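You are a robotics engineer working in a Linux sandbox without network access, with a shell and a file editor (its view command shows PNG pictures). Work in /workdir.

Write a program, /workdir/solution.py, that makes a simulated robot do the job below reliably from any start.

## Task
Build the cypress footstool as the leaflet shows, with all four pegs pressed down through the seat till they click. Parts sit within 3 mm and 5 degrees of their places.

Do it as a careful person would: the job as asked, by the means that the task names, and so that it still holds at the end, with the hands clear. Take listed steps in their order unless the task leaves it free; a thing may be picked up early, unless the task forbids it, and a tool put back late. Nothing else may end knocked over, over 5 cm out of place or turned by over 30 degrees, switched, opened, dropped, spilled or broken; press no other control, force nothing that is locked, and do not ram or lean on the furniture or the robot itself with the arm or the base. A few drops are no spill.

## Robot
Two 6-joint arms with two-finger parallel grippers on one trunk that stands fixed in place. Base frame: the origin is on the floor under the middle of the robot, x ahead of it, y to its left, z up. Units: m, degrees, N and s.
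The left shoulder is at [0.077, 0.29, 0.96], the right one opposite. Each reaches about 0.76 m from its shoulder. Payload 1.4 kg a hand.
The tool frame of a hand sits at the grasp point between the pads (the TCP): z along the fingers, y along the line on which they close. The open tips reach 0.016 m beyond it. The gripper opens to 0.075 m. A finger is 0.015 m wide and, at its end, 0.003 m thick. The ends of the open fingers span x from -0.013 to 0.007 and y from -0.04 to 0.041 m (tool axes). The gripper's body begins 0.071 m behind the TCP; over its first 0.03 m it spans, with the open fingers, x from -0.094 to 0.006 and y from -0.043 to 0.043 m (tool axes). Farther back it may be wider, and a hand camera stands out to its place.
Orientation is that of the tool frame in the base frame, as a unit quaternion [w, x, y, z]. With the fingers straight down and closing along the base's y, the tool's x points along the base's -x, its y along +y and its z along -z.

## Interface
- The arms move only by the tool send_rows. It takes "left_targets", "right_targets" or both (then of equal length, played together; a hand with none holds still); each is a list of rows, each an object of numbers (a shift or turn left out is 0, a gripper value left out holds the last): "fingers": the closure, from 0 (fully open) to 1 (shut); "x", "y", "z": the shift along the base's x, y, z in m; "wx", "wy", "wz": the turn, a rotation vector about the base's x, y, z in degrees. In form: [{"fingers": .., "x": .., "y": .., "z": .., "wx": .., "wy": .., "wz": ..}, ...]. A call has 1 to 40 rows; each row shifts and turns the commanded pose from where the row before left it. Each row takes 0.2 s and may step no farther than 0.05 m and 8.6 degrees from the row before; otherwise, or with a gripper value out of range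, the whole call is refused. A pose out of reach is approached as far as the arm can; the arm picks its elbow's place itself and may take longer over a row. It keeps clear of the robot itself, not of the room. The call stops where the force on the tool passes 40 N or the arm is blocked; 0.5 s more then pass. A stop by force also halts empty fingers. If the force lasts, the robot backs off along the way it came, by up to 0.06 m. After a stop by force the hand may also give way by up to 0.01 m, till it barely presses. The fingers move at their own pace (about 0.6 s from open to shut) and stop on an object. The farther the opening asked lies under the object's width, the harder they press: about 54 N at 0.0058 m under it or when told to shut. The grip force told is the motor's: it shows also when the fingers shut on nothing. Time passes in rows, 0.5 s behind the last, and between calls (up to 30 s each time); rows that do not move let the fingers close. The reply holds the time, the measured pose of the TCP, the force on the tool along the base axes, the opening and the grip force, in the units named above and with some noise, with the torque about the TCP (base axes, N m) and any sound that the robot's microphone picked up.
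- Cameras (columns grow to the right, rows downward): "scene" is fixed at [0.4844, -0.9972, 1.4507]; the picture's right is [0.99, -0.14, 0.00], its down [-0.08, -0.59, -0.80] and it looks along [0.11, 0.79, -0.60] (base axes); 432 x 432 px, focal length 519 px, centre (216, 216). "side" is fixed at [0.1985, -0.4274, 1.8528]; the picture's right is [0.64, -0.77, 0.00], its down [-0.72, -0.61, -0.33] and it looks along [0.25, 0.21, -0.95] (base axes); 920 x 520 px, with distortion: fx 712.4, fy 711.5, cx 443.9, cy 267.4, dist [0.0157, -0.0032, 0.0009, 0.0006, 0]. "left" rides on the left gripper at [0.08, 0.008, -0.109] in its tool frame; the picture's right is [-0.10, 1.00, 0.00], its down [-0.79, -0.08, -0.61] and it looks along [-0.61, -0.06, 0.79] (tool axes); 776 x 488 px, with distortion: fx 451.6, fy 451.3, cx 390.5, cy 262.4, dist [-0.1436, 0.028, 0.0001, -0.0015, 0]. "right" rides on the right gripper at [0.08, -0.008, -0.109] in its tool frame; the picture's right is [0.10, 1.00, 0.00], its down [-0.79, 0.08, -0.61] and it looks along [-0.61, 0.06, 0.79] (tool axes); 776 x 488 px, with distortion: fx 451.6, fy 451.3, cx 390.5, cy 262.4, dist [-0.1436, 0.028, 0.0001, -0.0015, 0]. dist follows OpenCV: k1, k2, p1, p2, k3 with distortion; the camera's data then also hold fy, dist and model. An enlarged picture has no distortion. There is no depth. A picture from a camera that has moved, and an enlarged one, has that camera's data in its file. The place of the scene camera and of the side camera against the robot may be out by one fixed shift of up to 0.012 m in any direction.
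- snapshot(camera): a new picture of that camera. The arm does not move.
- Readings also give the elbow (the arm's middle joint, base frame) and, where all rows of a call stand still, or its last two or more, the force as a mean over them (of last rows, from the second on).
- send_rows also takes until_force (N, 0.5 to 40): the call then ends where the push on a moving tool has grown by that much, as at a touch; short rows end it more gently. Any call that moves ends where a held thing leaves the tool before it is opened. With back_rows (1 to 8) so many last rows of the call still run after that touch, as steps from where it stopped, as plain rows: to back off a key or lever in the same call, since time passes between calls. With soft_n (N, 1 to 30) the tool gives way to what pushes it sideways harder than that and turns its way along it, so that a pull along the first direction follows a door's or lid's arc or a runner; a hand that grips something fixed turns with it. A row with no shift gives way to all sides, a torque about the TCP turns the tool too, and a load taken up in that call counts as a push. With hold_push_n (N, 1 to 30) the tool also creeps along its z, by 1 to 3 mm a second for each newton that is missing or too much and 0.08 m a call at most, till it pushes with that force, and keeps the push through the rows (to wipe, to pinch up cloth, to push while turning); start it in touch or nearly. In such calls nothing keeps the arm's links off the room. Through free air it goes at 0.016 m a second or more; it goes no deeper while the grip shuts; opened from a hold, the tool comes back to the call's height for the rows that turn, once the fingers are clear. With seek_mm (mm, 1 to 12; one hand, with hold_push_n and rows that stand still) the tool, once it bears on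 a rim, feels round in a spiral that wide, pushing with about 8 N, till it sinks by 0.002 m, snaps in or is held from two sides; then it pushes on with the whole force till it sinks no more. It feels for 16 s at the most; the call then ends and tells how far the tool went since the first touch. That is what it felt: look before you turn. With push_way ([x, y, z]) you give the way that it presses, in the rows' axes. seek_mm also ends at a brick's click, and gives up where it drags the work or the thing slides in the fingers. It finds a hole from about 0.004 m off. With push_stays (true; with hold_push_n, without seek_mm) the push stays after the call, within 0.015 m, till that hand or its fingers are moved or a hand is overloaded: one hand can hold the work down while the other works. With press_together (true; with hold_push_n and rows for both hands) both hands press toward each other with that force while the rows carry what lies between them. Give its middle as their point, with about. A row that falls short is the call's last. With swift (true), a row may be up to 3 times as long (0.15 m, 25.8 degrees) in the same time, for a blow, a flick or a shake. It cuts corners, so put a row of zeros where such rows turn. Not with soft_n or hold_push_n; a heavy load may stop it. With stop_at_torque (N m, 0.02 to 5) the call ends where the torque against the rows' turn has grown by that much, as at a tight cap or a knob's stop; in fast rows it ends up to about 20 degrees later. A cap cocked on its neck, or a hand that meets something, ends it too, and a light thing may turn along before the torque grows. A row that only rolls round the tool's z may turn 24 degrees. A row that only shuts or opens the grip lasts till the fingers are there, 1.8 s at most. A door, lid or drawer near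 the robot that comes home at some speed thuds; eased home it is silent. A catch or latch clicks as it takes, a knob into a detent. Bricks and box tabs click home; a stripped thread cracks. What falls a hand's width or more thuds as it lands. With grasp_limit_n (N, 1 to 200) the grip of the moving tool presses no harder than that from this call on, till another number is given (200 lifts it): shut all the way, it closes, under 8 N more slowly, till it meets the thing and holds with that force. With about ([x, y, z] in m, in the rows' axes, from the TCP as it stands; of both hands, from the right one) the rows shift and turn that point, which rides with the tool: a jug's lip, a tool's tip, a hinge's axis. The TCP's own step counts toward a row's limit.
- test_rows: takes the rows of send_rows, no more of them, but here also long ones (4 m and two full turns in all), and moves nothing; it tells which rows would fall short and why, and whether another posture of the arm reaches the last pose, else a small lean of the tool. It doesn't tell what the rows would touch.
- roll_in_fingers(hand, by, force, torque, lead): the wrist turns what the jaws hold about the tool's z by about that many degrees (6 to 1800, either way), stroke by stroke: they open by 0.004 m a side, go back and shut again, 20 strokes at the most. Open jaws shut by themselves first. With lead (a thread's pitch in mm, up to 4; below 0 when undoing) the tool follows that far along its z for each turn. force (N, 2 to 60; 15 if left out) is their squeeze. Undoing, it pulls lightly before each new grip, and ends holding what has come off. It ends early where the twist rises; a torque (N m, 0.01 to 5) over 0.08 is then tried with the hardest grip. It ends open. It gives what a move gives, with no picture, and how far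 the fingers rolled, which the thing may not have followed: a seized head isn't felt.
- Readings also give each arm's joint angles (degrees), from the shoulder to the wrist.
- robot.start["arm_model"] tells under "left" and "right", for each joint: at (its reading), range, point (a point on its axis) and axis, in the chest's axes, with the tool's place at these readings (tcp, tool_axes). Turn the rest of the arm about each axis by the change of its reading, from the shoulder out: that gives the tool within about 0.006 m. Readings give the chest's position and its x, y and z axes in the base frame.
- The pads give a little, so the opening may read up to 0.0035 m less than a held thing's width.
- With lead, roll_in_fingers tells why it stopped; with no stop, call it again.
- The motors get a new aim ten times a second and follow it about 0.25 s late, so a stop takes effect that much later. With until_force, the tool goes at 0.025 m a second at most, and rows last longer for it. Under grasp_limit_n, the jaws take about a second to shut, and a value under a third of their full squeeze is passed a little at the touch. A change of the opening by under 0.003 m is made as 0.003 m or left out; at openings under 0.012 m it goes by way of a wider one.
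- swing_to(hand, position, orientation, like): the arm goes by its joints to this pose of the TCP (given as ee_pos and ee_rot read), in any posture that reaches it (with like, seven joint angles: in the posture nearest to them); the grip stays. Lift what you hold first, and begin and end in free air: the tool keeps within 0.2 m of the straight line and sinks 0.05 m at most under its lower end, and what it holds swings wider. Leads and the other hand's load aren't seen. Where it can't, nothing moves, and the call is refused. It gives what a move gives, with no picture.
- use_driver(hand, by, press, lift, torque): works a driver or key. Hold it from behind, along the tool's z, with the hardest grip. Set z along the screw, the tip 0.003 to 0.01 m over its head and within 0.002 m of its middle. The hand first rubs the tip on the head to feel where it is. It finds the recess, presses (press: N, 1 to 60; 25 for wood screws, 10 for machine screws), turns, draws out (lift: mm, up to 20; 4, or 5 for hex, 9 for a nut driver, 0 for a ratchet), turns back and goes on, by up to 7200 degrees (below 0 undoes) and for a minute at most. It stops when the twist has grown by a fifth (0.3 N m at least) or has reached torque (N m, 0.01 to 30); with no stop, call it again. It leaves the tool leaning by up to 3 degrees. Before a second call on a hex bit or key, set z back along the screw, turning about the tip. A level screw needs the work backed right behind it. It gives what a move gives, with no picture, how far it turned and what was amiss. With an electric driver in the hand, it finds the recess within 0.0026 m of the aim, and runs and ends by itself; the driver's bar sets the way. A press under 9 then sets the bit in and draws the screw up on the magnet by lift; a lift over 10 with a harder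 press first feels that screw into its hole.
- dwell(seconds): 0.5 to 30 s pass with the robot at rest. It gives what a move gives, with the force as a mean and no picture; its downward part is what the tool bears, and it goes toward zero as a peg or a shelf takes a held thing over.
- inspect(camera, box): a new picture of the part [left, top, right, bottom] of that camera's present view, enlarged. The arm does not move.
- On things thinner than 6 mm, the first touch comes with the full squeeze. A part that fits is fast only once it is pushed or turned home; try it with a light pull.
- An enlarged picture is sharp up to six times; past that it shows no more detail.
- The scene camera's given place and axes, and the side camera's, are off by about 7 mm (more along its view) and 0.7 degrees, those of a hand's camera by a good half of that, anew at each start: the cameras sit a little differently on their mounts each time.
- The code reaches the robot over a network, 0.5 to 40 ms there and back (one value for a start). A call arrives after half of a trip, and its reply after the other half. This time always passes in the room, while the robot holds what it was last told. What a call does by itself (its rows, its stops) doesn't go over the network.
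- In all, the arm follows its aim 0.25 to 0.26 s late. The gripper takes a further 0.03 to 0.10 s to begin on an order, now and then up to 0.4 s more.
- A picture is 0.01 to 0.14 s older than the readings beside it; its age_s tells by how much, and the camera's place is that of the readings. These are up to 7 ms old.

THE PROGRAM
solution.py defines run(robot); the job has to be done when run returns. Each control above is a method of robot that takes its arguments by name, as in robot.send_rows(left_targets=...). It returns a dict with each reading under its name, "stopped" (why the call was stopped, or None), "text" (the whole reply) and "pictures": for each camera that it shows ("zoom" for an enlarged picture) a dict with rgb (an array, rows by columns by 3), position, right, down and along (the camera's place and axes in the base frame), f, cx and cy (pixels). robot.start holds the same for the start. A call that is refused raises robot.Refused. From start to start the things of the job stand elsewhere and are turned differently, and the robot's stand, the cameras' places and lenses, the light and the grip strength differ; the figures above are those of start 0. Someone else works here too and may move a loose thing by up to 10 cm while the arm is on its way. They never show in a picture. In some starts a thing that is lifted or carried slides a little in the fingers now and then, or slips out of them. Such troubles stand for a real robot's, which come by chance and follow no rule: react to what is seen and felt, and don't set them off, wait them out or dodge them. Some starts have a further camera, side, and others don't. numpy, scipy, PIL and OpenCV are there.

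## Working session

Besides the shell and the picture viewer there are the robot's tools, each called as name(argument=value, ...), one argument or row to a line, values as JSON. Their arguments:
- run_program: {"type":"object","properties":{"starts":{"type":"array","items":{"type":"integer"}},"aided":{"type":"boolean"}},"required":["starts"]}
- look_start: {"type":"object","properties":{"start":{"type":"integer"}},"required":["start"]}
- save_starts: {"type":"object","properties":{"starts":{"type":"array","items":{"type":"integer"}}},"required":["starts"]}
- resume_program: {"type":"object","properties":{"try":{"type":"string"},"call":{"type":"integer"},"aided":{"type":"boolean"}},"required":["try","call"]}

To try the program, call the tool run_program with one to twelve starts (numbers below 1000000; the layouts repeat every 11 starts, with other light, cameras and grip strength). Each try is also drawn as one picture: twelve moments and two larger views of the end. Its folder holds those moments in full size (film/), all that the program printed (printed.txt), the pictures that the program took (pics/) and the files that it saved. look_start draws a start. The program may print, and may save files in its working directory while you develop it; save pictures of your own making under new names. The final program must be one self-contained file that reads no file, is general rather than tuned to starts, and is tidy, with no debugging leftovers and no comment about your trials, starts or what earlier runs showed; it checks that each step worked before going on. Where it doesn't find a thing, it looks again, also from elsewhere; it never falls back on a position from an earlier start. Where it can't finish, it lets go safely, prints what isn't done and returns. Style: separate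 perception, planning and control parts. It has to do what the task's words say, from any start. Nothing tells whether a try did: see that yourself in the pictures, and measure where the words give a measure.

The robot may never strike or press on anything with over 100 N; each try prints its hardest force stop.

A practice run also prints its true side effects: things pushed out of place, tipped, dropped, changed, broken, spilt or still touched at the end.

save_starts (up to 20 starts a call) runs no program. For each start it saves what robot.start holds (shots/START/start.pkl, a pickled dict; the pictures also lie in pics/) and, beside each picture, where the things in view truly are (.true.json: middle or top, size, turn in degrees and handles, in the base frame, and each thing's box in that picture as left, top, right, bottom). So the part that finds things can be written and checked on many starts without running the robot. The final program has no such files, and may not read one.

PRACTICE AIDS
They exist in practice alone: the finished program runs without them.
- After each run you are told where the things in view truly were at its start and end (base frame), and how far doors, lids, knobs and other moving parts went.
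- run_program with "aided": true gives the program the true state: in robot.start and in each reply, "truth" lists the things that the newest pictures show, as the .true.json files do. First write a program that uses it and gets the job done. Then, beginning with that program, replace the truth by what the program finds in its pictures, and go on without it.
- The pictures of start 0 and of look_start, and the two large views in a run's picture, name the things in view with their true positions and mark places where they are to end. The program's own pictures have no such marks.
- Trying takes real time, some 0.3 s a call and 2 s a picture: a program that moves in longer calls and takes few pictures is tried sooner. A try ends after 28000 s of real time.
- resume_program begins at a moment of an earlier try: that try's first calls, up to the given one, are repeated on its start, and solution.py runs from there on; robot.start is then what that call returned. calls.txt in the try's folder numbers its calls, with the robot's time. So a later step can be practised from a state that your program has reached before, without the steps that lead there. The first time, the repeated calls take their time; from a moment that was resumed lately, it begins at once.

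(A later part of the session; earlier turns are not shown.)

```bash
cd /workdir && cat src/f_world.py
```

```text
# ======================================================================================
# Perception, third part: keeping track of where everything is.
# ======================================================================================

KIT = {SEAT: 1, LEG: 2, BLOCK: 1, RAIL: 1, PEG: 4}
FALLEN = {LEG: [pose(turn(Y, 90)), pose(turn(X, 90))], RAIL: [pose(turn(X, 90))]}
PERCHED = {SEAT: [shift(z=LEG_HIGH - GROOVE_DEEP / 2)],  # how a board may have landed on the legs
           RAIL: [RAIL_PLACE, shift(z=LEG_HIGH - LEG_NOTCH_DEEP), shift(z=LEG_HIGH), levelled(RAIL, *FALLEN[RAIL], LEG_HIGH)]}
FRESH, RELEASED, SURVEYED, SETTLED = 0.008, 0.003, 0.0015, 0.0004  # how far off a body's place may be
MOVED = 0.02  # a body that fits only this far from its place has been moved, perhaps between two pictures
SEEN = 0.55  # the support from which a body counts as seen


@dataclass
class Support:
    """For each view of a body, the share of its edge samples that lie on the picture's edges, and their number."""

    shares: np.ndarray
    counts: np.ndarray

    @property
    def share(self):
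        return self.shares @ self.counts / self.counts.sum()

    @property
    def is_firm(self):
        """Whether the views bear the body out together, and none of them clearly speaks against it."""
        return min(self.share, (self.shares + 0.25 + 10 / self.counts).min()) >= SEEN


@dataclass
class Find:
    """A body that may be there, with the share of its edge samples that the pictures bear out, and their number."""

    body: Body
    share: float
    count: float

    @property
    def score(self):
        return (self.share - 0.5) * math.sqrt(self.count)


def is_borne(peg, seat):
    """Whether a peg at this pose would stay on the seat, and neither fall off it nor through one of its slots."""
    x, y = np.abs(carry(inverse(seat.pose) @ peg, np.outer([0, -0.45, 0.45], Z * PEG_LONG))[:, :2]).T
    held = (x < seat.shape.high[0]) & (y < seat.shape.high[1]) & ~((x < SLOT_LONG / 2) & (y > SLOT_INNER) & (y < SLOT_OUTER))
    return held[0] or held[1:].all()


class Camera:
    """A camera that rides on an arm, or stands fixed if arm is None."""

    def __init__(self, name, picture, arm=None):
        self.name, self.arm = name, arm
        self.size = np.array(picture["rgb"].shape[1::-1])
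        self.f, self.centre = picture["f"], np.array([picture["cx"], picture["cy"]])
        self.bulge = picture["dist"][:2] if picture.get("dist") is not None else (0, 0)
        if arm is None:
            self.frame, self.mount, self.doubt = Frame(camera_pose(picture)), np.eye(4), spread(0.008, 0.6)
        else:
            self.frame, self.mount = arm.tool, inverse(arm.reading) @ camera_pose(picture)

    @property
    def pose(self):
        return self.frame.pose @ self.mount

    def calibrate(self, pictures):
        """Finds where a hand's camera truly sits, from its view of the open fingers."""
        mount, fingers = Frame(self.mount), Body(Fingers(self.arm.opening), np.eye(4))
        views = [View(picture, mount) for picture in pictures]
        fit = Fit(views, [Tie(mount, self.mount, spread(0.003, 0.3))])
        for view in views:
            fit.align(view, [fingers])
        if fit.support()[0] > SEEN:
            self.mount = mount.pose

    def box_around(self, points):
        """The part of the picture that holds these points; None if most of them lie outside it."""
        local = carry(inverse(self.pose), points)
        flat = local[:, :2] / np.maximum(local[:, 2:], 1e-3)
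        square = np.minimum((flat ** 2).sum(1, keepdims=True), 2)
        pixels = flat * (1 + self.bulge[0] * square + self.bulge[1] * square ** 2) * self.f + self.centre
        if ((pixels > 0) & (pixels < self.size)).all(1).mean() < 0.5:
            return None
        low, high = pixels.min(0).clip(0), np.minimum(pixels.max(0), self.size)
        half = self.size / 2 * np.clip(((high - low + 12) / self.size).max(), 1 / 6, 1)
        middle = ((low + high) / 2).clip(half, self.size - half)
        return np.rint(np.r_[middle - half, middle + half]).astype(int).tolist()

    def blank(self, box):
        """An empty picture with about the geometry that this part of the view will have, once enlarged."""
        scale = self.size[0] / (box[2] - box[0])
        cx, cy = (self.centre - box[:2]) * scale
        return {"rgb": np.zeros((*self.size[::-1], 3), np.uint8), "f": self.f * scale, "cx": cx, "cy": cy}


class Eyes:
    """Takes pictures, and fits the bodies, the tools and the cameras to them."""

    def __init__(self, robot, arms):
        self.robot, self.arms = robot, arms
        pictures = robot.start["pictures"]
        self.fixed = [Camera(name, pictures[name]) for name in ("side", "scene") if name in pictures]
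        self.on_hand = {arm: Camera(arm.hand, pictures[arm.hand], arm) for arm in arms}
        self.kit, self.bodies, self.doubts = dict(KIT), [], {}
        self.weeded = []  # bodies that were no longer seen at their poses
        self.table = self.leaflet = None

    def all(self, shape):
        return [body for body in self.bodies if body.shape is shape]

    def solids(self):
        return self.bodies + [self.leaflet] * (self.leaflet is not None)

    def add(self, body, metres):
        self.bodies.append(body)
        self.doubts[body] = metres

    def retire(self, body):
        """Stops looking for a body, which has become a part of another."""
        self.bodies.remove(body)
        self.kit[body.shape] -= 1

    def unsure(self, body, metres):
        self.doubts[body] = max(self.doubts[body], metres)

    def picture(self, camera):
        return self.robot.snapshot(camera=camera.name)["pictures"][camera.name]

    def view(self, camera, picture=None):
        view = View(picture or self.picture(camera), camera.frame, camera.mount)
        view.camera = camera
        for arm in self.arms:
            *links, tool = arm.links()
            lumps = finger_lumps(arm.opening) + palm_lumps(arm.opening)
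            view.palms.append(carry(tool, (-0.045, 0, -0.06)))
            margin = 0.0015
            if arm is not camera.arm:
                margin += 2 * math.sqrt(np.trace(arm.tool_doubt()[:3, :3]) / 3)
                lumps += MOTOR_LUMPS + CAMERA_LUMPS
                for link, corners in ARM_LUMPS.items():
                    view.cover(carry(links[link], corners.reshape(-1, 3)), 0.014)
            for corners in lumps:
                view.cover(carry(tool, corners.reshape(-1, 3)), min(margin, 0.012))
        return view

    def close_views(self, arm, bodies, points, count):
        """Enlarged views of some points, from the cameras off this arm that show the most of these bodies."""
        options = []
        for camera in [*self.on_hand.values(), *self.fixed]:
            if camera.arm is not arm and (box := camera.box_around(points)):
                trial = self.view(camera, camera.blank(box))
                fewest = min(len(s.points) if (s := sight(trial, body, self.solids())) else 0 for body in bodies)
                sharpness = min(trial.f / norm(camera.pose[:3, 3] - points.mean(0)), 3000)
                options += [(math.sqrt(fewest) * sharpness, camera, box)] * (fewest > 0)
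        return [self.view(camera, self.robot.inspect(camera=camera.name, box=box)["pictures"]["zoom"])
                for _, camera, box in sorted(options, key=lambda option: -option[0])[:count]]

    def _body_tie(self, body):
        metres = self.doubts[body]
        for arm in self.arms:
            if arm.load is body:
                return Tie(body, arm.in_hand, spread((metres, 0.0003, metres), (0.7, 1000 * metres, 0.7), arm.tool.pose), arm.tool)
        degrees = metres * 50 / body.shape.radius
        if body.floor is None:
            return Tie(body, body.pose, spread(metres, min(degrees, 3.0)))
        tilt = 0.3 if body.shape is PEG else 0.05
        return Tie(body, levelled(body.shape, body.pose, body.floor), spread((metres, metres, 0.0001), (tilt, tilt, degrees)))

    def track(self, views, focus=()):
        """Fits all that these views show; gives, for each such body, how well they bear it out."""
        loads = [arm.load for arm in self.arms if arm.load is not None]
        arms = [arm for arm in self.arms if arm.load is not None or any(view.camera.arm is arm for view in views)]
        cameras = [camera for camera in self.fixed if any(view.camera is camera for view in views)]
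        bodies = [body for body in self.bodies if body in loads or any(sight(view, body) for view in views)]
        before = {body: body.pose for body in bodies}
        ties = [Tie(arm.tool, arm.tool.pose, arm.tool_doubt()) for arm in arms] + [self._body_tie(body) for body in bodies]
        ties += [Tie(camera.frame, camera.frame.pose, camera.doubt + (not loads) * spread(0.0003, 0.02)) for camera in cameras]
        fit = Fit(views, ties, self.solids())
        tallies = {}
        for view in views:
            for body, (share, expected) in self._align(fit, view, bodies, loads, focus).items():
                if expected > 0:
                    tallies.setdefault(body, []).append((share, expected))
        for arm in arms:
            if arm.load is not None:
                arm.in_hand = inverse(arm.tool.pose) @ arm.load.pose
            arm.learn(arm.tool.pose, fit.doubt(arm.tool))
        for camera in cameras:
            camera.doubt = fit.doubt(camera.frame)
        for body in set(bodies) - set(loads):
            if fit.chosen(None, [body]):
                self.doubts[body] = np.clip(0.5 * self.doubts[body], SETTLED, SURVEYED)
            else:
                body.pose = before[body]
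        return {body: Support(*np.transpose(tally)) for body, tally in tallies.items()}

    def find_again(self, views, focus):
        """Tracks, and starts afresh with a wider range if some of the focus fit badly; gives the ones that still do."""
        frames = [*self.bodies, *(camera.frame for camera in self.fixed), *(arm.tool for arm in self.arms)]
        before = [(thing, dict(vars(thing))) for thing in [*frames, *self.fixed, *self.arms]]
        places = {body: body.middle for body in focus if all(body is not arm.load for arm in self.arms)}
        unseen = []
        for order in (views, views[:1] + views[:0:-1]):
            supports = self.track(order, focus)
            unseen = [body for body in focus if (not supports[body].is_firm if body in supports else body in unseen)
                      or norm(body.middle - places.get(body, body.middle)) > MOVED]
            if not unseen:
                break
            for thing, state in before:
                vars(thing).update(state)
            for body in unseen:
                self.unsure(body, FRESH)
        return unseen

    @staticmethod
    def _align(fit, view, bodies, loads, focus):
        """Lays the bodies on one view, and keeps in the fit those that it bears out."""
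        resting = [body for body in bodies if body not in loads]
        own_load = view.camera.arm is not None and view.camera.arm.load is not None
        supports = {}
        for group in (loads, resting) if own_load else (resting, loads):
            if not group:
                continue
            fit.align(view, group)
            for body in group:
                if body in focus and len(group) > 1 and fit.support([view], [body])[0] < 0.7:
                    fit.align(view, [body])
                share, expected = fit.support([view], [body])
                ends_share, ends_expected = fit.support([view], [body], ends_only=True)
                supports[body] = min(share, ends_share + 0.15 + 1 / max(ends_expected, 1)), expected
            poor = [body for body in group if supports[body][0] < 0.45 and fit.chosen([view], [body])]
            if poor:
                fit.drop([view], poor)
                fit.step()
                fit.step()
        return supports

    def misplaced(self, views, trusted=()):
        """The bodies that are not where the views should show them."""
        loose = [body for body in self.bodies if body not in trusted]
        supports = self.track(views, loose) if self.bodies else {}
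        return [body for body in loose if body in supports and supports[body].share < 0.45 and supports[body].counts.sum() > 8]

    def missing(self):
        return [shape for shape, count in self.kit.items() for _ in range(count - len(self.all(shape)))]

    def take_stock(self, views, trusted=()):
        """Checks the known bodies against some views, and searches these for the others."""
        self._weed(views, trusted)
        boards = [shape for shape in self.kit if shape is not PEG]
        for shapes, guess in ((boards, self._standing), ([PEG], self._standing), (boards + [PEG], self._standing),
                              (FALLEN, self._fallen), ([SEAT], self._perched), ([RAIL], self._perched)):
            count = len(self.bodies)
            for k, view in enumerate(views):
                wanted = [shape for shape in shapes if shape in self.missing()]
                untried = self.table is None and PEG not in shapes
                if wanted and self.bodies and untried:
                    self.track([view])
                for shape in wanted:
                    self._adopt(guess(shape, view), view, views[:k + 1] if untried else views)
            if len(self.bodies) > count:
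                if self.bodies[-1].shape is SEAT and not on_table(SEAT, self.bodies[-1].pose):
                    self._recall(self.bodies[-1], boards)
                self._weed(views, trusted)
        for body in [body for body in self.bodies if body.shape is not PEG and body.floor is None and on_table(body.shape, body.pose)]:
            self._recall(body, [PEG])
            self._weed(views, trusted)
        if self.table is None and self.bodies:
            self.track(views)
            self.table = find_table(views, self.bodies)
            self.leaflet = find_leaflet(views, self.table)
            self.table.high[0] = max(body.corners[:, 0].min() if body is self.leaflet else body.corners[:, 0].max() for body in self.solids())

    def _weed(self, views, trusted):
        poses = {body: body.pose for body in self.bodies}
        for body in self.misplaced(views, trusted):
            body.pose = poses[body]
            self.bodies.remove(body)
            self.weeded.append(body)

    def _recall(self, board, shapes):
        """Takes back the bodies of these shapes that seemed gone only because a board had landed over them."""
        for body in self.weeded[::-1]:
            if body.shape in set(self.missing()) & set(shapes) and norm((body.middle - board.middle)[:2]) < board.shape.radius:
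                self.weeded.remove(body)
                self.bodies.append(body)

    def _resting(self, shape, view, rests, floor):
        return [Body(shape, guess, floor) for rest in rests for guess in top_face_guesses(view, shape, rest, self.kit[shape] + 2)]

    def _fallen(self, shape, view):
        return self._resting(shape, view, [levelled(shape, rest, 0.0) for rest in FALLEN[shape]], TABLE)

    def _perched(self, shape, view):
        legs = [body for body in self.bodies + self.weeded if body.shape is LEG and body.pose[2, 2] > 0.99]
        return [body for body in self._resting(shape, view, PERCHED[shape], None)
                if any(norm((body.middle - leg.middle)[:2]) < shape.radius for leg in legs)]

    def _standing(self, shape, view):
        """Bodies of one shape that a view may show: boards the right way up on the table, or pegs on it or on the seat."""
        if shape is not PEG:
            return self._resting(shape, view, [np.eye(4)], TABLE)
        edge = 0.0 if self.table is None else self.table.low[0] - 0.04
        guesses = [Body(PEG, guess) for guess in peg_guesses(view, TABLE) if guess[0, 3] > edge]
        for top in self.all(SEAT) + self.all(STOOL):
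            floor = top.corners[:, 2].max()
            guesses += [Body(PEG, guess, floor) for guess in peg_guesses(view, floor) if is_borne(guess, top)]
        return guesses + [Body(PEG, standing_peg(stool.pose @ hole, PEG_LOOSE), None) for stool in self.all(STOOL) for hole in HOLE_PLACES]

    def _adopt(self, guesses, view, witnesses):
        """Takes on those guesses that the witnesses bear out, as far as bodies are missing."""
        found = []
        for body in guesses:
            if not self._is_taken(body, view):
                slack = (0.004, 0.5) if len(witnesses) == 1 or body.floor is None else (0.001, 0.2)
                sideways = 0.001 if body.floor is None and body.shape is PEG else 0.005
                doubt = spread((sideways, sideways, slack[0]), (slack[1], slack[1], 0.3 / body.shape.radius))
                fit = Fit(witnesses, [Tie(body, body.pose, doubt)], self.solids())
                found.append(Find(body, *fit.refine([view], [body], (4, 3)).refine(witnesses, [body], (4, 2.5)).support()))
        for find in sorted(found, key=lambda find: -find.score):
            shape = find.body.shape
            if shape in self.missing() and not self._is_taken(find.body, view):
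                if self.table is not None and shape is not PEG and find.body.floor == TABLE and 0.3 < find.share < 0.8:
                    find = self._propped(find, sorted(witnesses, key=lambda witness: witness is not view))
                if find.score > (0.4 if shape is PEG else 0.8):
                    self.add(find.body, SURVEYED if find.body.floor is None else FRESH)

    def _propped(self, level, views):
        """The same board with one side resting on something, if that fits the views clearly better than lying level."""
        body = Body(level.body.shape, raised(level.body.pose, 0.006), None)
        fit = Fit(views, [Tie(body, body.pose, spread((0.006, 0.006, 0.008), (6, 6, 3)))], self.solids())
        for view in views:
            fit.align(view, [body])
        tilted = Find(body, *fit.refine(views, [body], (4, 2.5)).support())
        rests = abs(body.corners[:, 2].min() - TABLE) < 0.006
        return tilted if rests and tilted.share > max(level.share + 0.1, 0.65) else level

    def _is_taken(self, body, view):
        """Whether a body would stand partly inside one that is known, or is a known peg seen in another way."""
        eye = view.pose[:3, 3]
        if body.shape is PEG and any(norm(np.cross(unit(body.middle - eye), peg.middle - eye)) < 0.007 for peg in self.all(PEG)):
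            return True
        inner = body.shape.middle + (body.shape.corners - body.shape.middle) * np.linspace(0, 0.7, 5)[:, None, None]
        points = carry(body.pose, inner.reshape(-1, 3))
        for other in self.all(PEG) if body.floor is None else self.solids():
            local = carry(inverse(other.pose), points)[:, None]
            boxes = other.shape.boxes if body.shape is PEG else np.array([(other.shape.low, other.shape.high)])
            if ((local > boxes[:, 0]) & (local < boxes[:, 1])).all(2).any():
                return True
        return False
```

```bash
cd /workdir && cat src/j_job.py && cat src/i_skills.py
```

```text
# ======================================================================================
# The job.
# ======================================================================================

MOST_STEPS, MOST_TROUBLES = 70, 16
TABLE_POINTS = np.array([(x, y, TABLE) for x in (0.35, 0.5, 0.65) for y in (-0.4, -0.2, 0, 0.2, 0.4)])


class Stuck(Exception):
    """The job cannot be finished."""


class Job:
    def __init__(self, robot):
        self.robot = robot
        self.arms = [Arm(hand, robot.start) for hand in SIDES]
        self.eyes = Eyes(robot, self.arms)
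        self.hands = Hands(robot, self.arms, self.eyes)
        self.planner = self.progress = None
        self.working = None  # the arm that is making a move
        self.unsettled = True  # whether the table must be surveyed before the next step
        self.last_places = []  # where things were last known to be that have gone missing
        self.troubles = self.dead_ends = self.searches = 0

    def run(self):
        for _ in range(MOST_STEPS):
            try:
                if not self.step():
                    return
                self.dead_ends = 0
            except (Mishap, NoPlan, np.linalg.LinAlgError) as trouble:
                self.note(trouble)

    def note(self, trouble):
        print(f"Looking again: {trouble}.")
        self.unsettled = True
        self.troubles += 1
        if isinstance(trouble, Dropped) or isinstance(trouble, Astray) and trouble.body in self.lying_pegs():
            self.forget(trouble.body)
        if isinstance(trouble, NoPlan):
            self.dead_ends += 1
            for peg in self.lying_pegs() if self.dead_ends == 2 else []:
                self.forget(peg)
            if self.progress and self.progress.stool is None and len(self.progress.built) < 3:
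                self.progress = None
        elif self.working is not None and not isinstance(trouble, Dropped):
            self.working.failures.append(self.working.joints)
        if self.troubles > MOST_TROUBLES or self.dead_ends > 2:
            raise Stuck(str(trouble))

    def lying_pegs(self):
        return [peg for peg in self.eyes.all(PEG) if peg.floor is not None and all(peg is not arm.load for arm in self.arms)]

    def forget(self, body):
        self.last_places.append(body.middle)
        self.eyes.bodies.remove(body)

    def step(self):
        """Makes the next move; False if none is left."""
        surveyed, self.working = self.unsettled, None
        if self.unsettled:
            self.recover()
        self.review()
        progress = self.progress
        if len(progress.pressed) == len(HOLE_PLACES):
            return False
        number, peg = next(iter(progress.filling(self.eyes.all(PEG)).items()), (None, None))
        if peg and not progress.is_barred(number, peg):
            self.press(number, peg)
            return True
        progress.balked = None
        move = self.planner.jiggle(self.layout(), progress.stool) if peg else self.next_move()
        self.hands.make_way(move.arm, move.tools())
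        if not surveyed:
            self.glance(self.hands.other(move.arm))
        self.working = move.arm
        {Move: self.transfer, Drag: self.hands.drag, Shove: self.hands.shove}[type(move)](move)
        return True

    def transfer(self, move):
        progress, arm, body = self.progress, move.arm, move.body
        self.hands.take(arm, body, move.grip)
        built = [progress.stool] if progress.stool else list(progress.built)
        if move.place is None or not built:
            self.hands.put_down(arm, move.goal)
        else:
            in_stool = inverse(progress.site) @ move.goal
            progress.attempts[body] = progress.attempts.get(body, 0) + 1
            self.hands.fit_in(arm, lambda: progress.frame(body.shape) @ in_stool, built)

    def layout(self):
        return {body: body.pose for body in self.eyes.solids()}

    def review(self):
        """Works out how far the stool has come, choosing its place first if it has none."""
        eyes = self.eyes
        if self.progress is None or self.progress.is_void(eyes.bodies):
            parts = eyes.all(LEG), *eyes.all(RAIL), *eyes.all(SEAT), eyes.all(PEG)
            self.progress = Progress(*self.planner.choose_site(self.layout(), parts))
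        progress = self.progress
        if STOOL not in eyes.kit:
            progress.review(eyes.bodies)
            if len(progress.built) < 4:
                return
            for body in progress.built:
                eyes.retire(body)
            eyes.kit[STOOL] = 1
            eyes.add(Body(STOOL, levelled(STOOL, body.pose @ inverse(SEAT_PLACE))), SURVEYED)
        progress.stool, = eyes.all(STOOL)
        progress.site = progress.frame(PEG)

    def next_move(self):
        progress = self.progress
        steps = progress.steps(self.eyes.bodies)
        if not steps:
            raise NoPlan("a peg is missing")
        for peg in self.eyes.all(PEG):
            if on_end(peg.pose):
                peg.pose = self.planner.handiest_turn(self.layout(), peg)
        try:
            return next(self.planner.plan(self.layout(), progress.site, steps))
        except NoPlan:
            if len(progress.pressed) < 2:
                raise
            places = [inverse(progress.stool.pose) @ progress.site @ place for place in steps[0].places]
            return self.planner.uncover(self.layout(), progress.stool, [Step(step.body, places) for step in steps])

    def press(self, number, peg):
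        progress = self.progress
        move = self.planner.plan_press(self.layout(), peg, progress.holes()[number])
        self.hands.make_way(move.arm, [pose(move.rotation, peg.middle)])
        self.working = move.arm
        if not self.hands.press(move, lambda: progress.holes()[number], progress.stool):
            progress.balked = number
            raise Mishap("a peg did not click")
        progress.pressed.add(number)
        self.eyes.retire(peg)

    def trusted(self):
        """The boards that the one on top of them vouches for."""
        built = list(self.progress.built) if self.progress else []
        return built[:2] if len(built) > 2 and built[2] in self.eyes.bodies else []

    def glance(self, idle_arm):
        """Checks that nothing has been moved since the last step."""
        views = [self.eyes.view(camera) for camera in (self.eyes.fixed[0], self.eyes.on_hand[idle_arm])]
        for body in self.eyes.misplaced(views, self.trusted()):
            raise Astray(body, "is not where it was")

    def recover(self):
        """Clears the hands away, finds where everything is, and puts back what a hand still holds."""
        for arm in self.arms:
            self.hands.withdraw(arm)
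        self.survey()
        for arm in self.arms:
            if arm.load is not None:
                self.hands.put_down(arm, self.planner.way_back(self.layout(), arm))
        if set(self.eyes.missing()) - {BLOCK}:
            self.search()
        for shape in set(self.eyes.missing()) - {BLOCK, PEG}:
            raise NoPlan(f"the {NAMES[shape]} is not to be seen")
        self.planner = Planner(self.arms, self.eyes.table)
        self.unsettled = False

    def survey(self):
        eyes = self.eyes
        for arm in self.arms:
            if arm.load is None:
                self.rest(arm)
        views = [eyes.view(camera) for camera in eyes.fixed]
        for camera in eyes.on_hand.values():
            picture = eyes.picture(camera)
            if eyes.table is None:
                camera.calibrate([picture, self.robot.start["pictures"][camera.name]])
            views.append(eyes.view(camera, picture))
        known = list(eyes.bodies)
        for body in known:
            eyes.unsure(body, SURVEYED)
        eyes.take_stock(views, self.trusted() + [arm.load for arm in self.arms])
        self.last_places += [body.middle for body in known if body not in eyes.bodies]

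    def search(self):
        """Takes a hand's camera over the table, and down beside the stool, till nothing is missing."""
        eyes = self.eyes
        self.searches += 1
        targets = [(np.r_[place[:2], TABLE], False) for place in self.last_places[::-1][:2]]
        if self.searches <= 3:
            targets += [(point, False) for point in TABLE_POINTS if point[0] != 0.5]
            targets += [(stool.pose[:3, 3], True) for stool in eyes.all(STOOL)]
        for target, low in targets:
            for arm in sorted(self.arms, key=lambda arm: -SIDES[arm.hand] * target[1]):
                self.hands.park(self.hands.other(arm), target, [target], [target])
                joints = choose_viewpoint(arm, target, self.hands.obstacles(arm), low)
                if joints is not None:
                    self.hands.travel(arm, joints)
                    eyes.take_stock([eyes.view(eyes.on_hand[arm])], eyes.bodies[:])
                    if not set(eyes.missing()) - {BLOCK}:
                        return
                    if not low:
                        break

    def leave(self):
        """Lets go of whatever is held, and takes the hands away."""
        for arm in self.arms:
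            for action in (self.hands.set_free, self.hands.withdraw, self.rest):
                try:
                    action(arm)
                except Mishap as trouble:
                    print(f"While clearing away: {trouble}.")

    def rest(self, arm):
        self.hands.park(arm, np.array([0.47, SIDES[arm.hand] * 0.2, TABLE]), TABLE_POINTS + 0.02 * Z)

    def report(self):
        progress = self.progress
        boards = 0 if progress is None else 4 if progress.stool else len(progress.built)
        pegs = len(progress.pressed) if progress else 0
        undone = ["the first leg", "the second leg", "the rail", "the seat"][boards:] + [f"{4 - pegs} of the 4 pegs"] * (pegs < 4)
        print("Not done: " + ", ".join(undone) + "." if undone else "The stool is built, and all four pegs have clicked home.")
# ======================================================================================
# Control, second part: what a hand does with a part.
# ======================================================================================

TOUCH = 8  # N
FIRST_SQUEEZE, FULL_SQUEEZE = 6, 200  # N; a hard grip would shoot away a peg that is caught by its bevel
ENTRY = {LEG: 0.0, RAIL: LEG_NOTCH_DEEP, SEAT: GROOVE_DEEP, PEG: PEG_STARTED}  # how far over its place a part can first touch
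POISE = 0.004  # the gap under a part at the last look
DRAG_LAG = 0.015  # the seat stays this far behind the aim of the fingers that draw it
OVERSHOOT = np.array([0.035, DRAG_LAG, 0])  # legs lean when the stool is slid across them; coming back stands them up
SHORTFALL = {RAIL: 0.004, SEAT: 0.0025, PEG: 0.005}  # a part that stops this far above its place has met something


def squared_to_pads(shape, in_hand, grip):
    """Where a part lies in the hand once the pads have shut on it."""
    if shape is PEG and grip.width == PEG_THICK:
        rotation = aligning(in_hand[:3, 2], in_hand[:3, 2] * [1, 0, 1])
    else:
        normal = in_hand[:3, :3] @ grip.tool[:3, 1] if shape is not PEG else in_hand[:3, 2]
        rotation = aligning(normal, Y * np.sign(normal[1]))
    squared = pose(rotation) @ in_hand
    squared[1, 3] = inverse(grip.tool)[1, 3]
    return squared


def around(point, reach):
    return point + reach * np.vstack([np.eye(3), -np.eye(3)])


class Hands:
    def __init__(self, robot, arms, eyes):
        self.arms, self.eyes, self.mover = arms, eyes, Mover(robot)

    def other(self, arm):
        return self.arms[arm is self.arms[0]]

    def obstacles(self, arm, *without):
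        bodies = [body for body in self.eyes.solids() if body is not arm.load and body not in without]
        return [(body.shape, body.pose) for body in bodies] + arm_obstacles(self.other(arm))

    def travel(self, arm, joints, opening=None):
        way = None
        if joint_room(joints) > -5:
            way = WayFinder(arm, joints, self.obstacles(arm), self.eyes.table, max(arm.opening, opening or 0)).search()
        if way is None:
            arm.failures.append(joints)
            raise Mishap(f"the {arm.hand} arm finds no free way")
        self.mover.follow(arm, way, opening)

    def park(self, arm, target, watched, busy=()):
        """Takes an arm to where it sees a target and hides none of the watched points from the fixed cameras."""
        lines = [(camera.pose[:3, 3], point) for camera in self.eyes.fixed for point in watched]
        joints = choose_lookout(arm, target, lines, busy)
        if np.abs(joints - arm.joints).max() > 6:
            self.travel(arm, joints, FULL_OPENING)

    def make_way(self, arm, tools):
        """Parks the other arm clear of one that is to work at these poses, looking at the last of them."""
        places = np.array(tools)[:, :3, 3]
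        self.park(self.other(arm), places[-1], places[-1:], arm_points(arm, np.nan_to_num(arm.solve(tools))))

    def unseen(self, arm, focus, close=None, watchers=2):
        """Looks for some bodies with a hand's own camera, and with others too if close gives points to enlarge."""
        views = [self.eyes.view(self.eyes.on_hand[arm])]
        if close is not None:
            views += self.eyes.close_views(arm, focus, close, watchers)
        return self.eyes.find_again(views, focus)

    def look(self, arm, focus, close=None, watchers=2):
        for body in self.unseen(arm, focus, close, watchers):
            raise Astray(body, "is not where it was expected")

    def approach(self, arm, tool, opening=None):
        """Travels to a true pose, or over it by as much as the arm's height may be in doubt there."""
        margin = 2.5 * arm.height_doubt(np.nan_to_num(arm.solve(tool))) - 0.008
        options = arm.solve([raised(tool, height) for height in np.linspace(max(margin, 0), 0, 4)])
        self.travel(arm, options[np.minimum(arm.room(options), LEAST_ROOM).argmax()], opening)

    def grasp(self, arm, body, grip):
        self.eyes.unsure(body, RELEASED)
        vantage = choose_vantage(arm, body, grip, self.obstacles(arm))
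        if vantage is not None:
            self.approach(arm, vantage, grip.opening)
            self.look(arm, [body])
        self.approach(arm, grip.hover(body.pose), grip.opening)
        close = body.corners if body.shape is not PEG else None if body.floor == TABLE else around(body.middle, 0.055)
        self.look(arm, [body], close, 1)
        self.mover.settle(arm, grip.hover(body.pose), 0.002)
        self.mover.settle(arm, raised(body.pose @ grip.tool, 0.005), 0.0015)
        self.look(arm, [body])
        where = body.pose
        if body.shape is PEG and not on_end(where):
            self.mover.settle(arm, raised(where @ grip.tool, 0.002), 0.0008)
            if self.mover.lower(arm, 0.008, TOUCH)["stopped"]:
                where = raised(where, np.clip(arm.tool.pose[2, 3] - (where @ grip.tool)[2, 3] + 0.0005, -0.004, 0.004))
        else:
            self.mover.settle(arm, where @ grip.tool, 0.0008)
        self.mover.set_opening(arm, 0.0, grasp_limit_n=FIRST_SQUEEZE)
        self.mover.set_opening(arm, 0.0, grasp_limit_n=FULL_SQUEEZE)
        arm.grip = grip
        if abs(arm.opening - grip.width + 0.001) > 0.004:
            self.back_off(arm)
            raise Astray(body, "was not between the fingers")
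        arm.origin = body.pose
        arm.load, arm.in_hand = body, squared_to_pads(body.shape, inverse(arm.tool.pose) @ where, grip)

    def take(self, arm, body, grip):
        self.grasp(arm, body, grip)
        self.mover.settle(arm, raised(arm.tool.pose, 0.003 + (LIFT if body.floor == TABLE else RISE[body.shape])), 0.003)

    def steer(self, arm, touching, gap, within, tries=4):
        """Holds the load a gap over a pose at which it would touch. If it touches sooner, it hangs lower than it seemed to."""
        for _ in range(3):
            tool, corners = raised(touching, gap) @ inverse(arm.in_hand), carry(arm.in_hand, arm.load.shape.corners)
            if self.mover.settle(arm, tool, within, corners, tries):
                return
            arm.in_hand = inverse(arm.tool.pose) @ raised(arm.load.pose, min(touching[2, 3] - arm.load.pose[2, 3], -0.001))
        raise Mishap(f"the {NAMES[arm.load.shape]} is caught on something")

    def line_up(self, arm, entry, focus, close):
        """Poises the load over the pose that entry gives, looking and correcting till it is seen there."""
        for _ in range(4):
            self.steer(arm, entry(), POISE, 0.001)
            self.eyes.unsure(arm.load, SURVEYED)
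            self.look(arm, focus, close)
            if miss(arm.load.pose, raised(entry(), POISE), arm.load.shape.corners) < 0.002:
                return
        raise Mishap(f"the {NAMES[arm.load.shape]} could not be lined up")

    def set_down(self, arm, goal, beyond=0.004):
        """Lowers the load till it rests; gives the height that it then has over its goal."""
        drop = arm.load.pose[2, 3] - goal[2, 3]
        stopped = drop > 0.008 and self.mover.lower(arm, drop - 0.004, TOUCH, 0.002)["stopped"]
        if not stopped and arm.force[2] < TOUCH:
            self.mover.lower(arm, arm.load.pose[2, 3] - goal[2, 3] + beyond, TOUCH)
        return arm.load.pose[2, 3] - goal[2, 3]

    def back_off(self, arm):
        """Draws the fingers away. If they cannot open, they close again a little, or they would take along what they are wedged in."""
        if arm.opening > 0.003:
            self.mover.set_opening(arm, arm.grip.opening)
            if arm.opening < arm.grip.opening - 0.004:
                self.mover.set_opening(arm, arm.opening - 0.004)
        self.mover.settle(arm, arm.tool.pose @ shift(z=-arm.grip.back_off), 0.005)

    def let_go(self, arm, goal):
        body, arm.load = arm.load, None
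        body.floor = TABLE if on_table(body.shape, goal) else None
        if body.floor is not None:
            body.pose = levelled(body.shape, body.pose)
        self.eyes.unsure(body, RELEASED)
        self.back_off(arm)

    def set_free(self, arm):
        """Sets whatever a hand holds on what lies under it, and lets go."""
        if arm.load is not None:
            self.mover.lower(arm, arm.load.corners[:, 2].min() - TABLE + 0.005, TOUCH, 0.004)
            self.let_go(arm, arm.load.pose)

    def withdraw(self, arm):
        """Lifts a hand away from the things, which may no longer be as they were known."""
        goal = (choose_retreat if arm.load is None else choose_lift)(arm, self.obstacles(arm))
        if goal[2, 3] > arm.tool.pose[2, 3] + 0.01:
            self.mover.slide(arm, goal)

    def bring(self, arm, wanted):
        self.approach(arm, wanted @ inverse(arm.in_hand))
        self.eyes.unsure(arm.load, RELEASED)

    def put_down(self, arm, goal):
        body = arm.load
        self.bring(arm, raised(goal, LIFT))
        if not self.unseen(arm, [body], np.vstack([body.corners, carry(goal, body.shape.corners)]), 1):
            self.steer(arm, goal, POISE, 0.0015)
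        self.set_down(arm, goal, 0.01)
        self.let_go(arm, goal)
        self.look(arm, [body])

    def fit_in(self, arm, aim, built):
        """Puts the load into the stool, at the pose that aim gives."""
        body = arm.load
        self.bring(arm, raised(aim(), RISE[body.shape]))
        if body.shape is PEG:
            focus, close = [body, built[-1]], around(aim()[:3, 3], 0.055)
        else:
            focus = [body, *built[:2]]
            close = np.vstack([carry(aim(), body.shape.corners), *(part.corners for part in focus)])
        self.look(arm, focus, close)

        def entry():
            return raised(aim(), ENTRY[body.shape])

        if body.shape is RAIL:
            self.steer(arm, raised(entry(), RAIL_NOTCH_DEEP), 2 * POISE, 0.002)
            self.eyes.unsure(body, SURVEYED)
            self.look(arm, focus, close)
        for _ in range(3):
            self.line_up(arm, entry, focus, close)
            if body.shape is LEG:
                self.steer(arm, entry(), 0.001, 0.0006, 12)
                break
            self.steer(arm, entry(), POISE - 0.001, 0.0007, 10)
            if self.set_down(arm, aim(), 0.0 if body.shape is PEG else 0.004) < SHORTFALL[body.shape]:
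                break
            self.mover.settle(arm, raised(arm.tool.pose, entry()[2, 3] + POISE - body.pose[2, 3]), 0.003)
        else:
            raise Mishap(f"the {NAMES[body.shape]} does not go in")
        self.let_go(arm, aim())
        for part in built:
            self.eyes.unsure(part, SURVEYED)
        if body.shape is PEG:
            body.pose = raised(aim(), PEG_STARTED - PEG_LOOSE)
        elif body.shape is SEAT:
            body.floor = aim()[2, 3]
        self.look(arm, focus, close)

    def press(self, move, hole, stool):
        """Presses a peg home; tells whether it clicked."""
        arm, peg = move.arm, move.body
        rise = PEG_LONG - peg_depth(peg, hole())
        close = around(hole()[:3, 3], 0.055)

        def over_peg(height):
            return pose(move.rotation, carry(hole(), Z * (rise + height)) - move.rotation @ move.tip)

        self.approach(arm, over_peg(0.018), 0.0)
        self.look(arm, [stool])
        self.mover.settle(arm, over_peg(0.005), 0.001)
        self.look(arm, [stool])
        self.mover.settle(arm, over_peg(0.003), 0.0008)
        clicked = self.mover.push_down(arm, move.tip, rise + 0.014)
        self.mover.settle(arm, over_peg(0.018), 0.005)
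        self.eyes.unsure(stool, RELEASED)
        if not clicked:
            self.eyes.unsure(peg, FRESH)
            self.look(arm, [stool, peg], close)
        return clicked

    def shove(self, move):
        """Slides the stool over the table by its seat, which would come off the pegs if it were lifted."""
        arm, stool = move.arm, move.body
        riders = {peg: inverse(stool.pose) @ peg.pose for peg in self.eyes.all(PEG) if peg.floor != TABLE}
        self.grasp(arm, stool, move.grip)
        ends = [goal @ shift(*OVERSHOOT * unit((inverse(start) @ goal)[:3, 3])) for start, goal in zip([stool.pose, *move.goals], move.goals)]
        self.mover.slide(arm, raised(ends + move.goals[-1:], 0.002) @ inverse(arm.in_hand), 0.005, until_force=BLOCKED)
        self.mover.lower(arm, 0.005, TOUCH)
        self.let_go(arm, move.goals[-1])
        self.eyes.unsure(stool, FRESH)
        self.look(arm, [stool], stool.corners)
        for peg, place in riders.items():
            peg.pose = stool.pose @ place
            self.eyes.unsure(peg, FRESH)
            self.look(arm, [stool, peg], around(peg.middle, 0.055))

    def drag(self, move):
        arm, seat = move.arm, move.body
        self.eyes.unsure(seat, RELEASED)
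        self.approach(arm, raised(seat.pose @ move.hook, 0.035), 0.0)
        self.look(arm, [seat])
        self.mover.settle(arm, raised(seat.pose @ move.hook, 0.016), 0.0015)
        self.look(arm, [seat])
        self.mover.settle(arm, seat.pose @ move.hook, 0.0015)
        pull = seat.pose[:3, :3] @ move.pull
        self.mover.slide(arm, shift(*pull + DRAG_LAG * unit(pull)) @ arm.tool.pose, 0.008)
        self.mover.settle(arm, shift(*-0.005 * unit(pull)) @ arm.tool.pose, 0.003)
        self.mover.settle(arm, raised(arm.tool.pose, 0.035), 0.005)
        seat.pose = move.goal
        self.eyes.unsure(seat, FRESH)
        self.look(arm, [seat])
```

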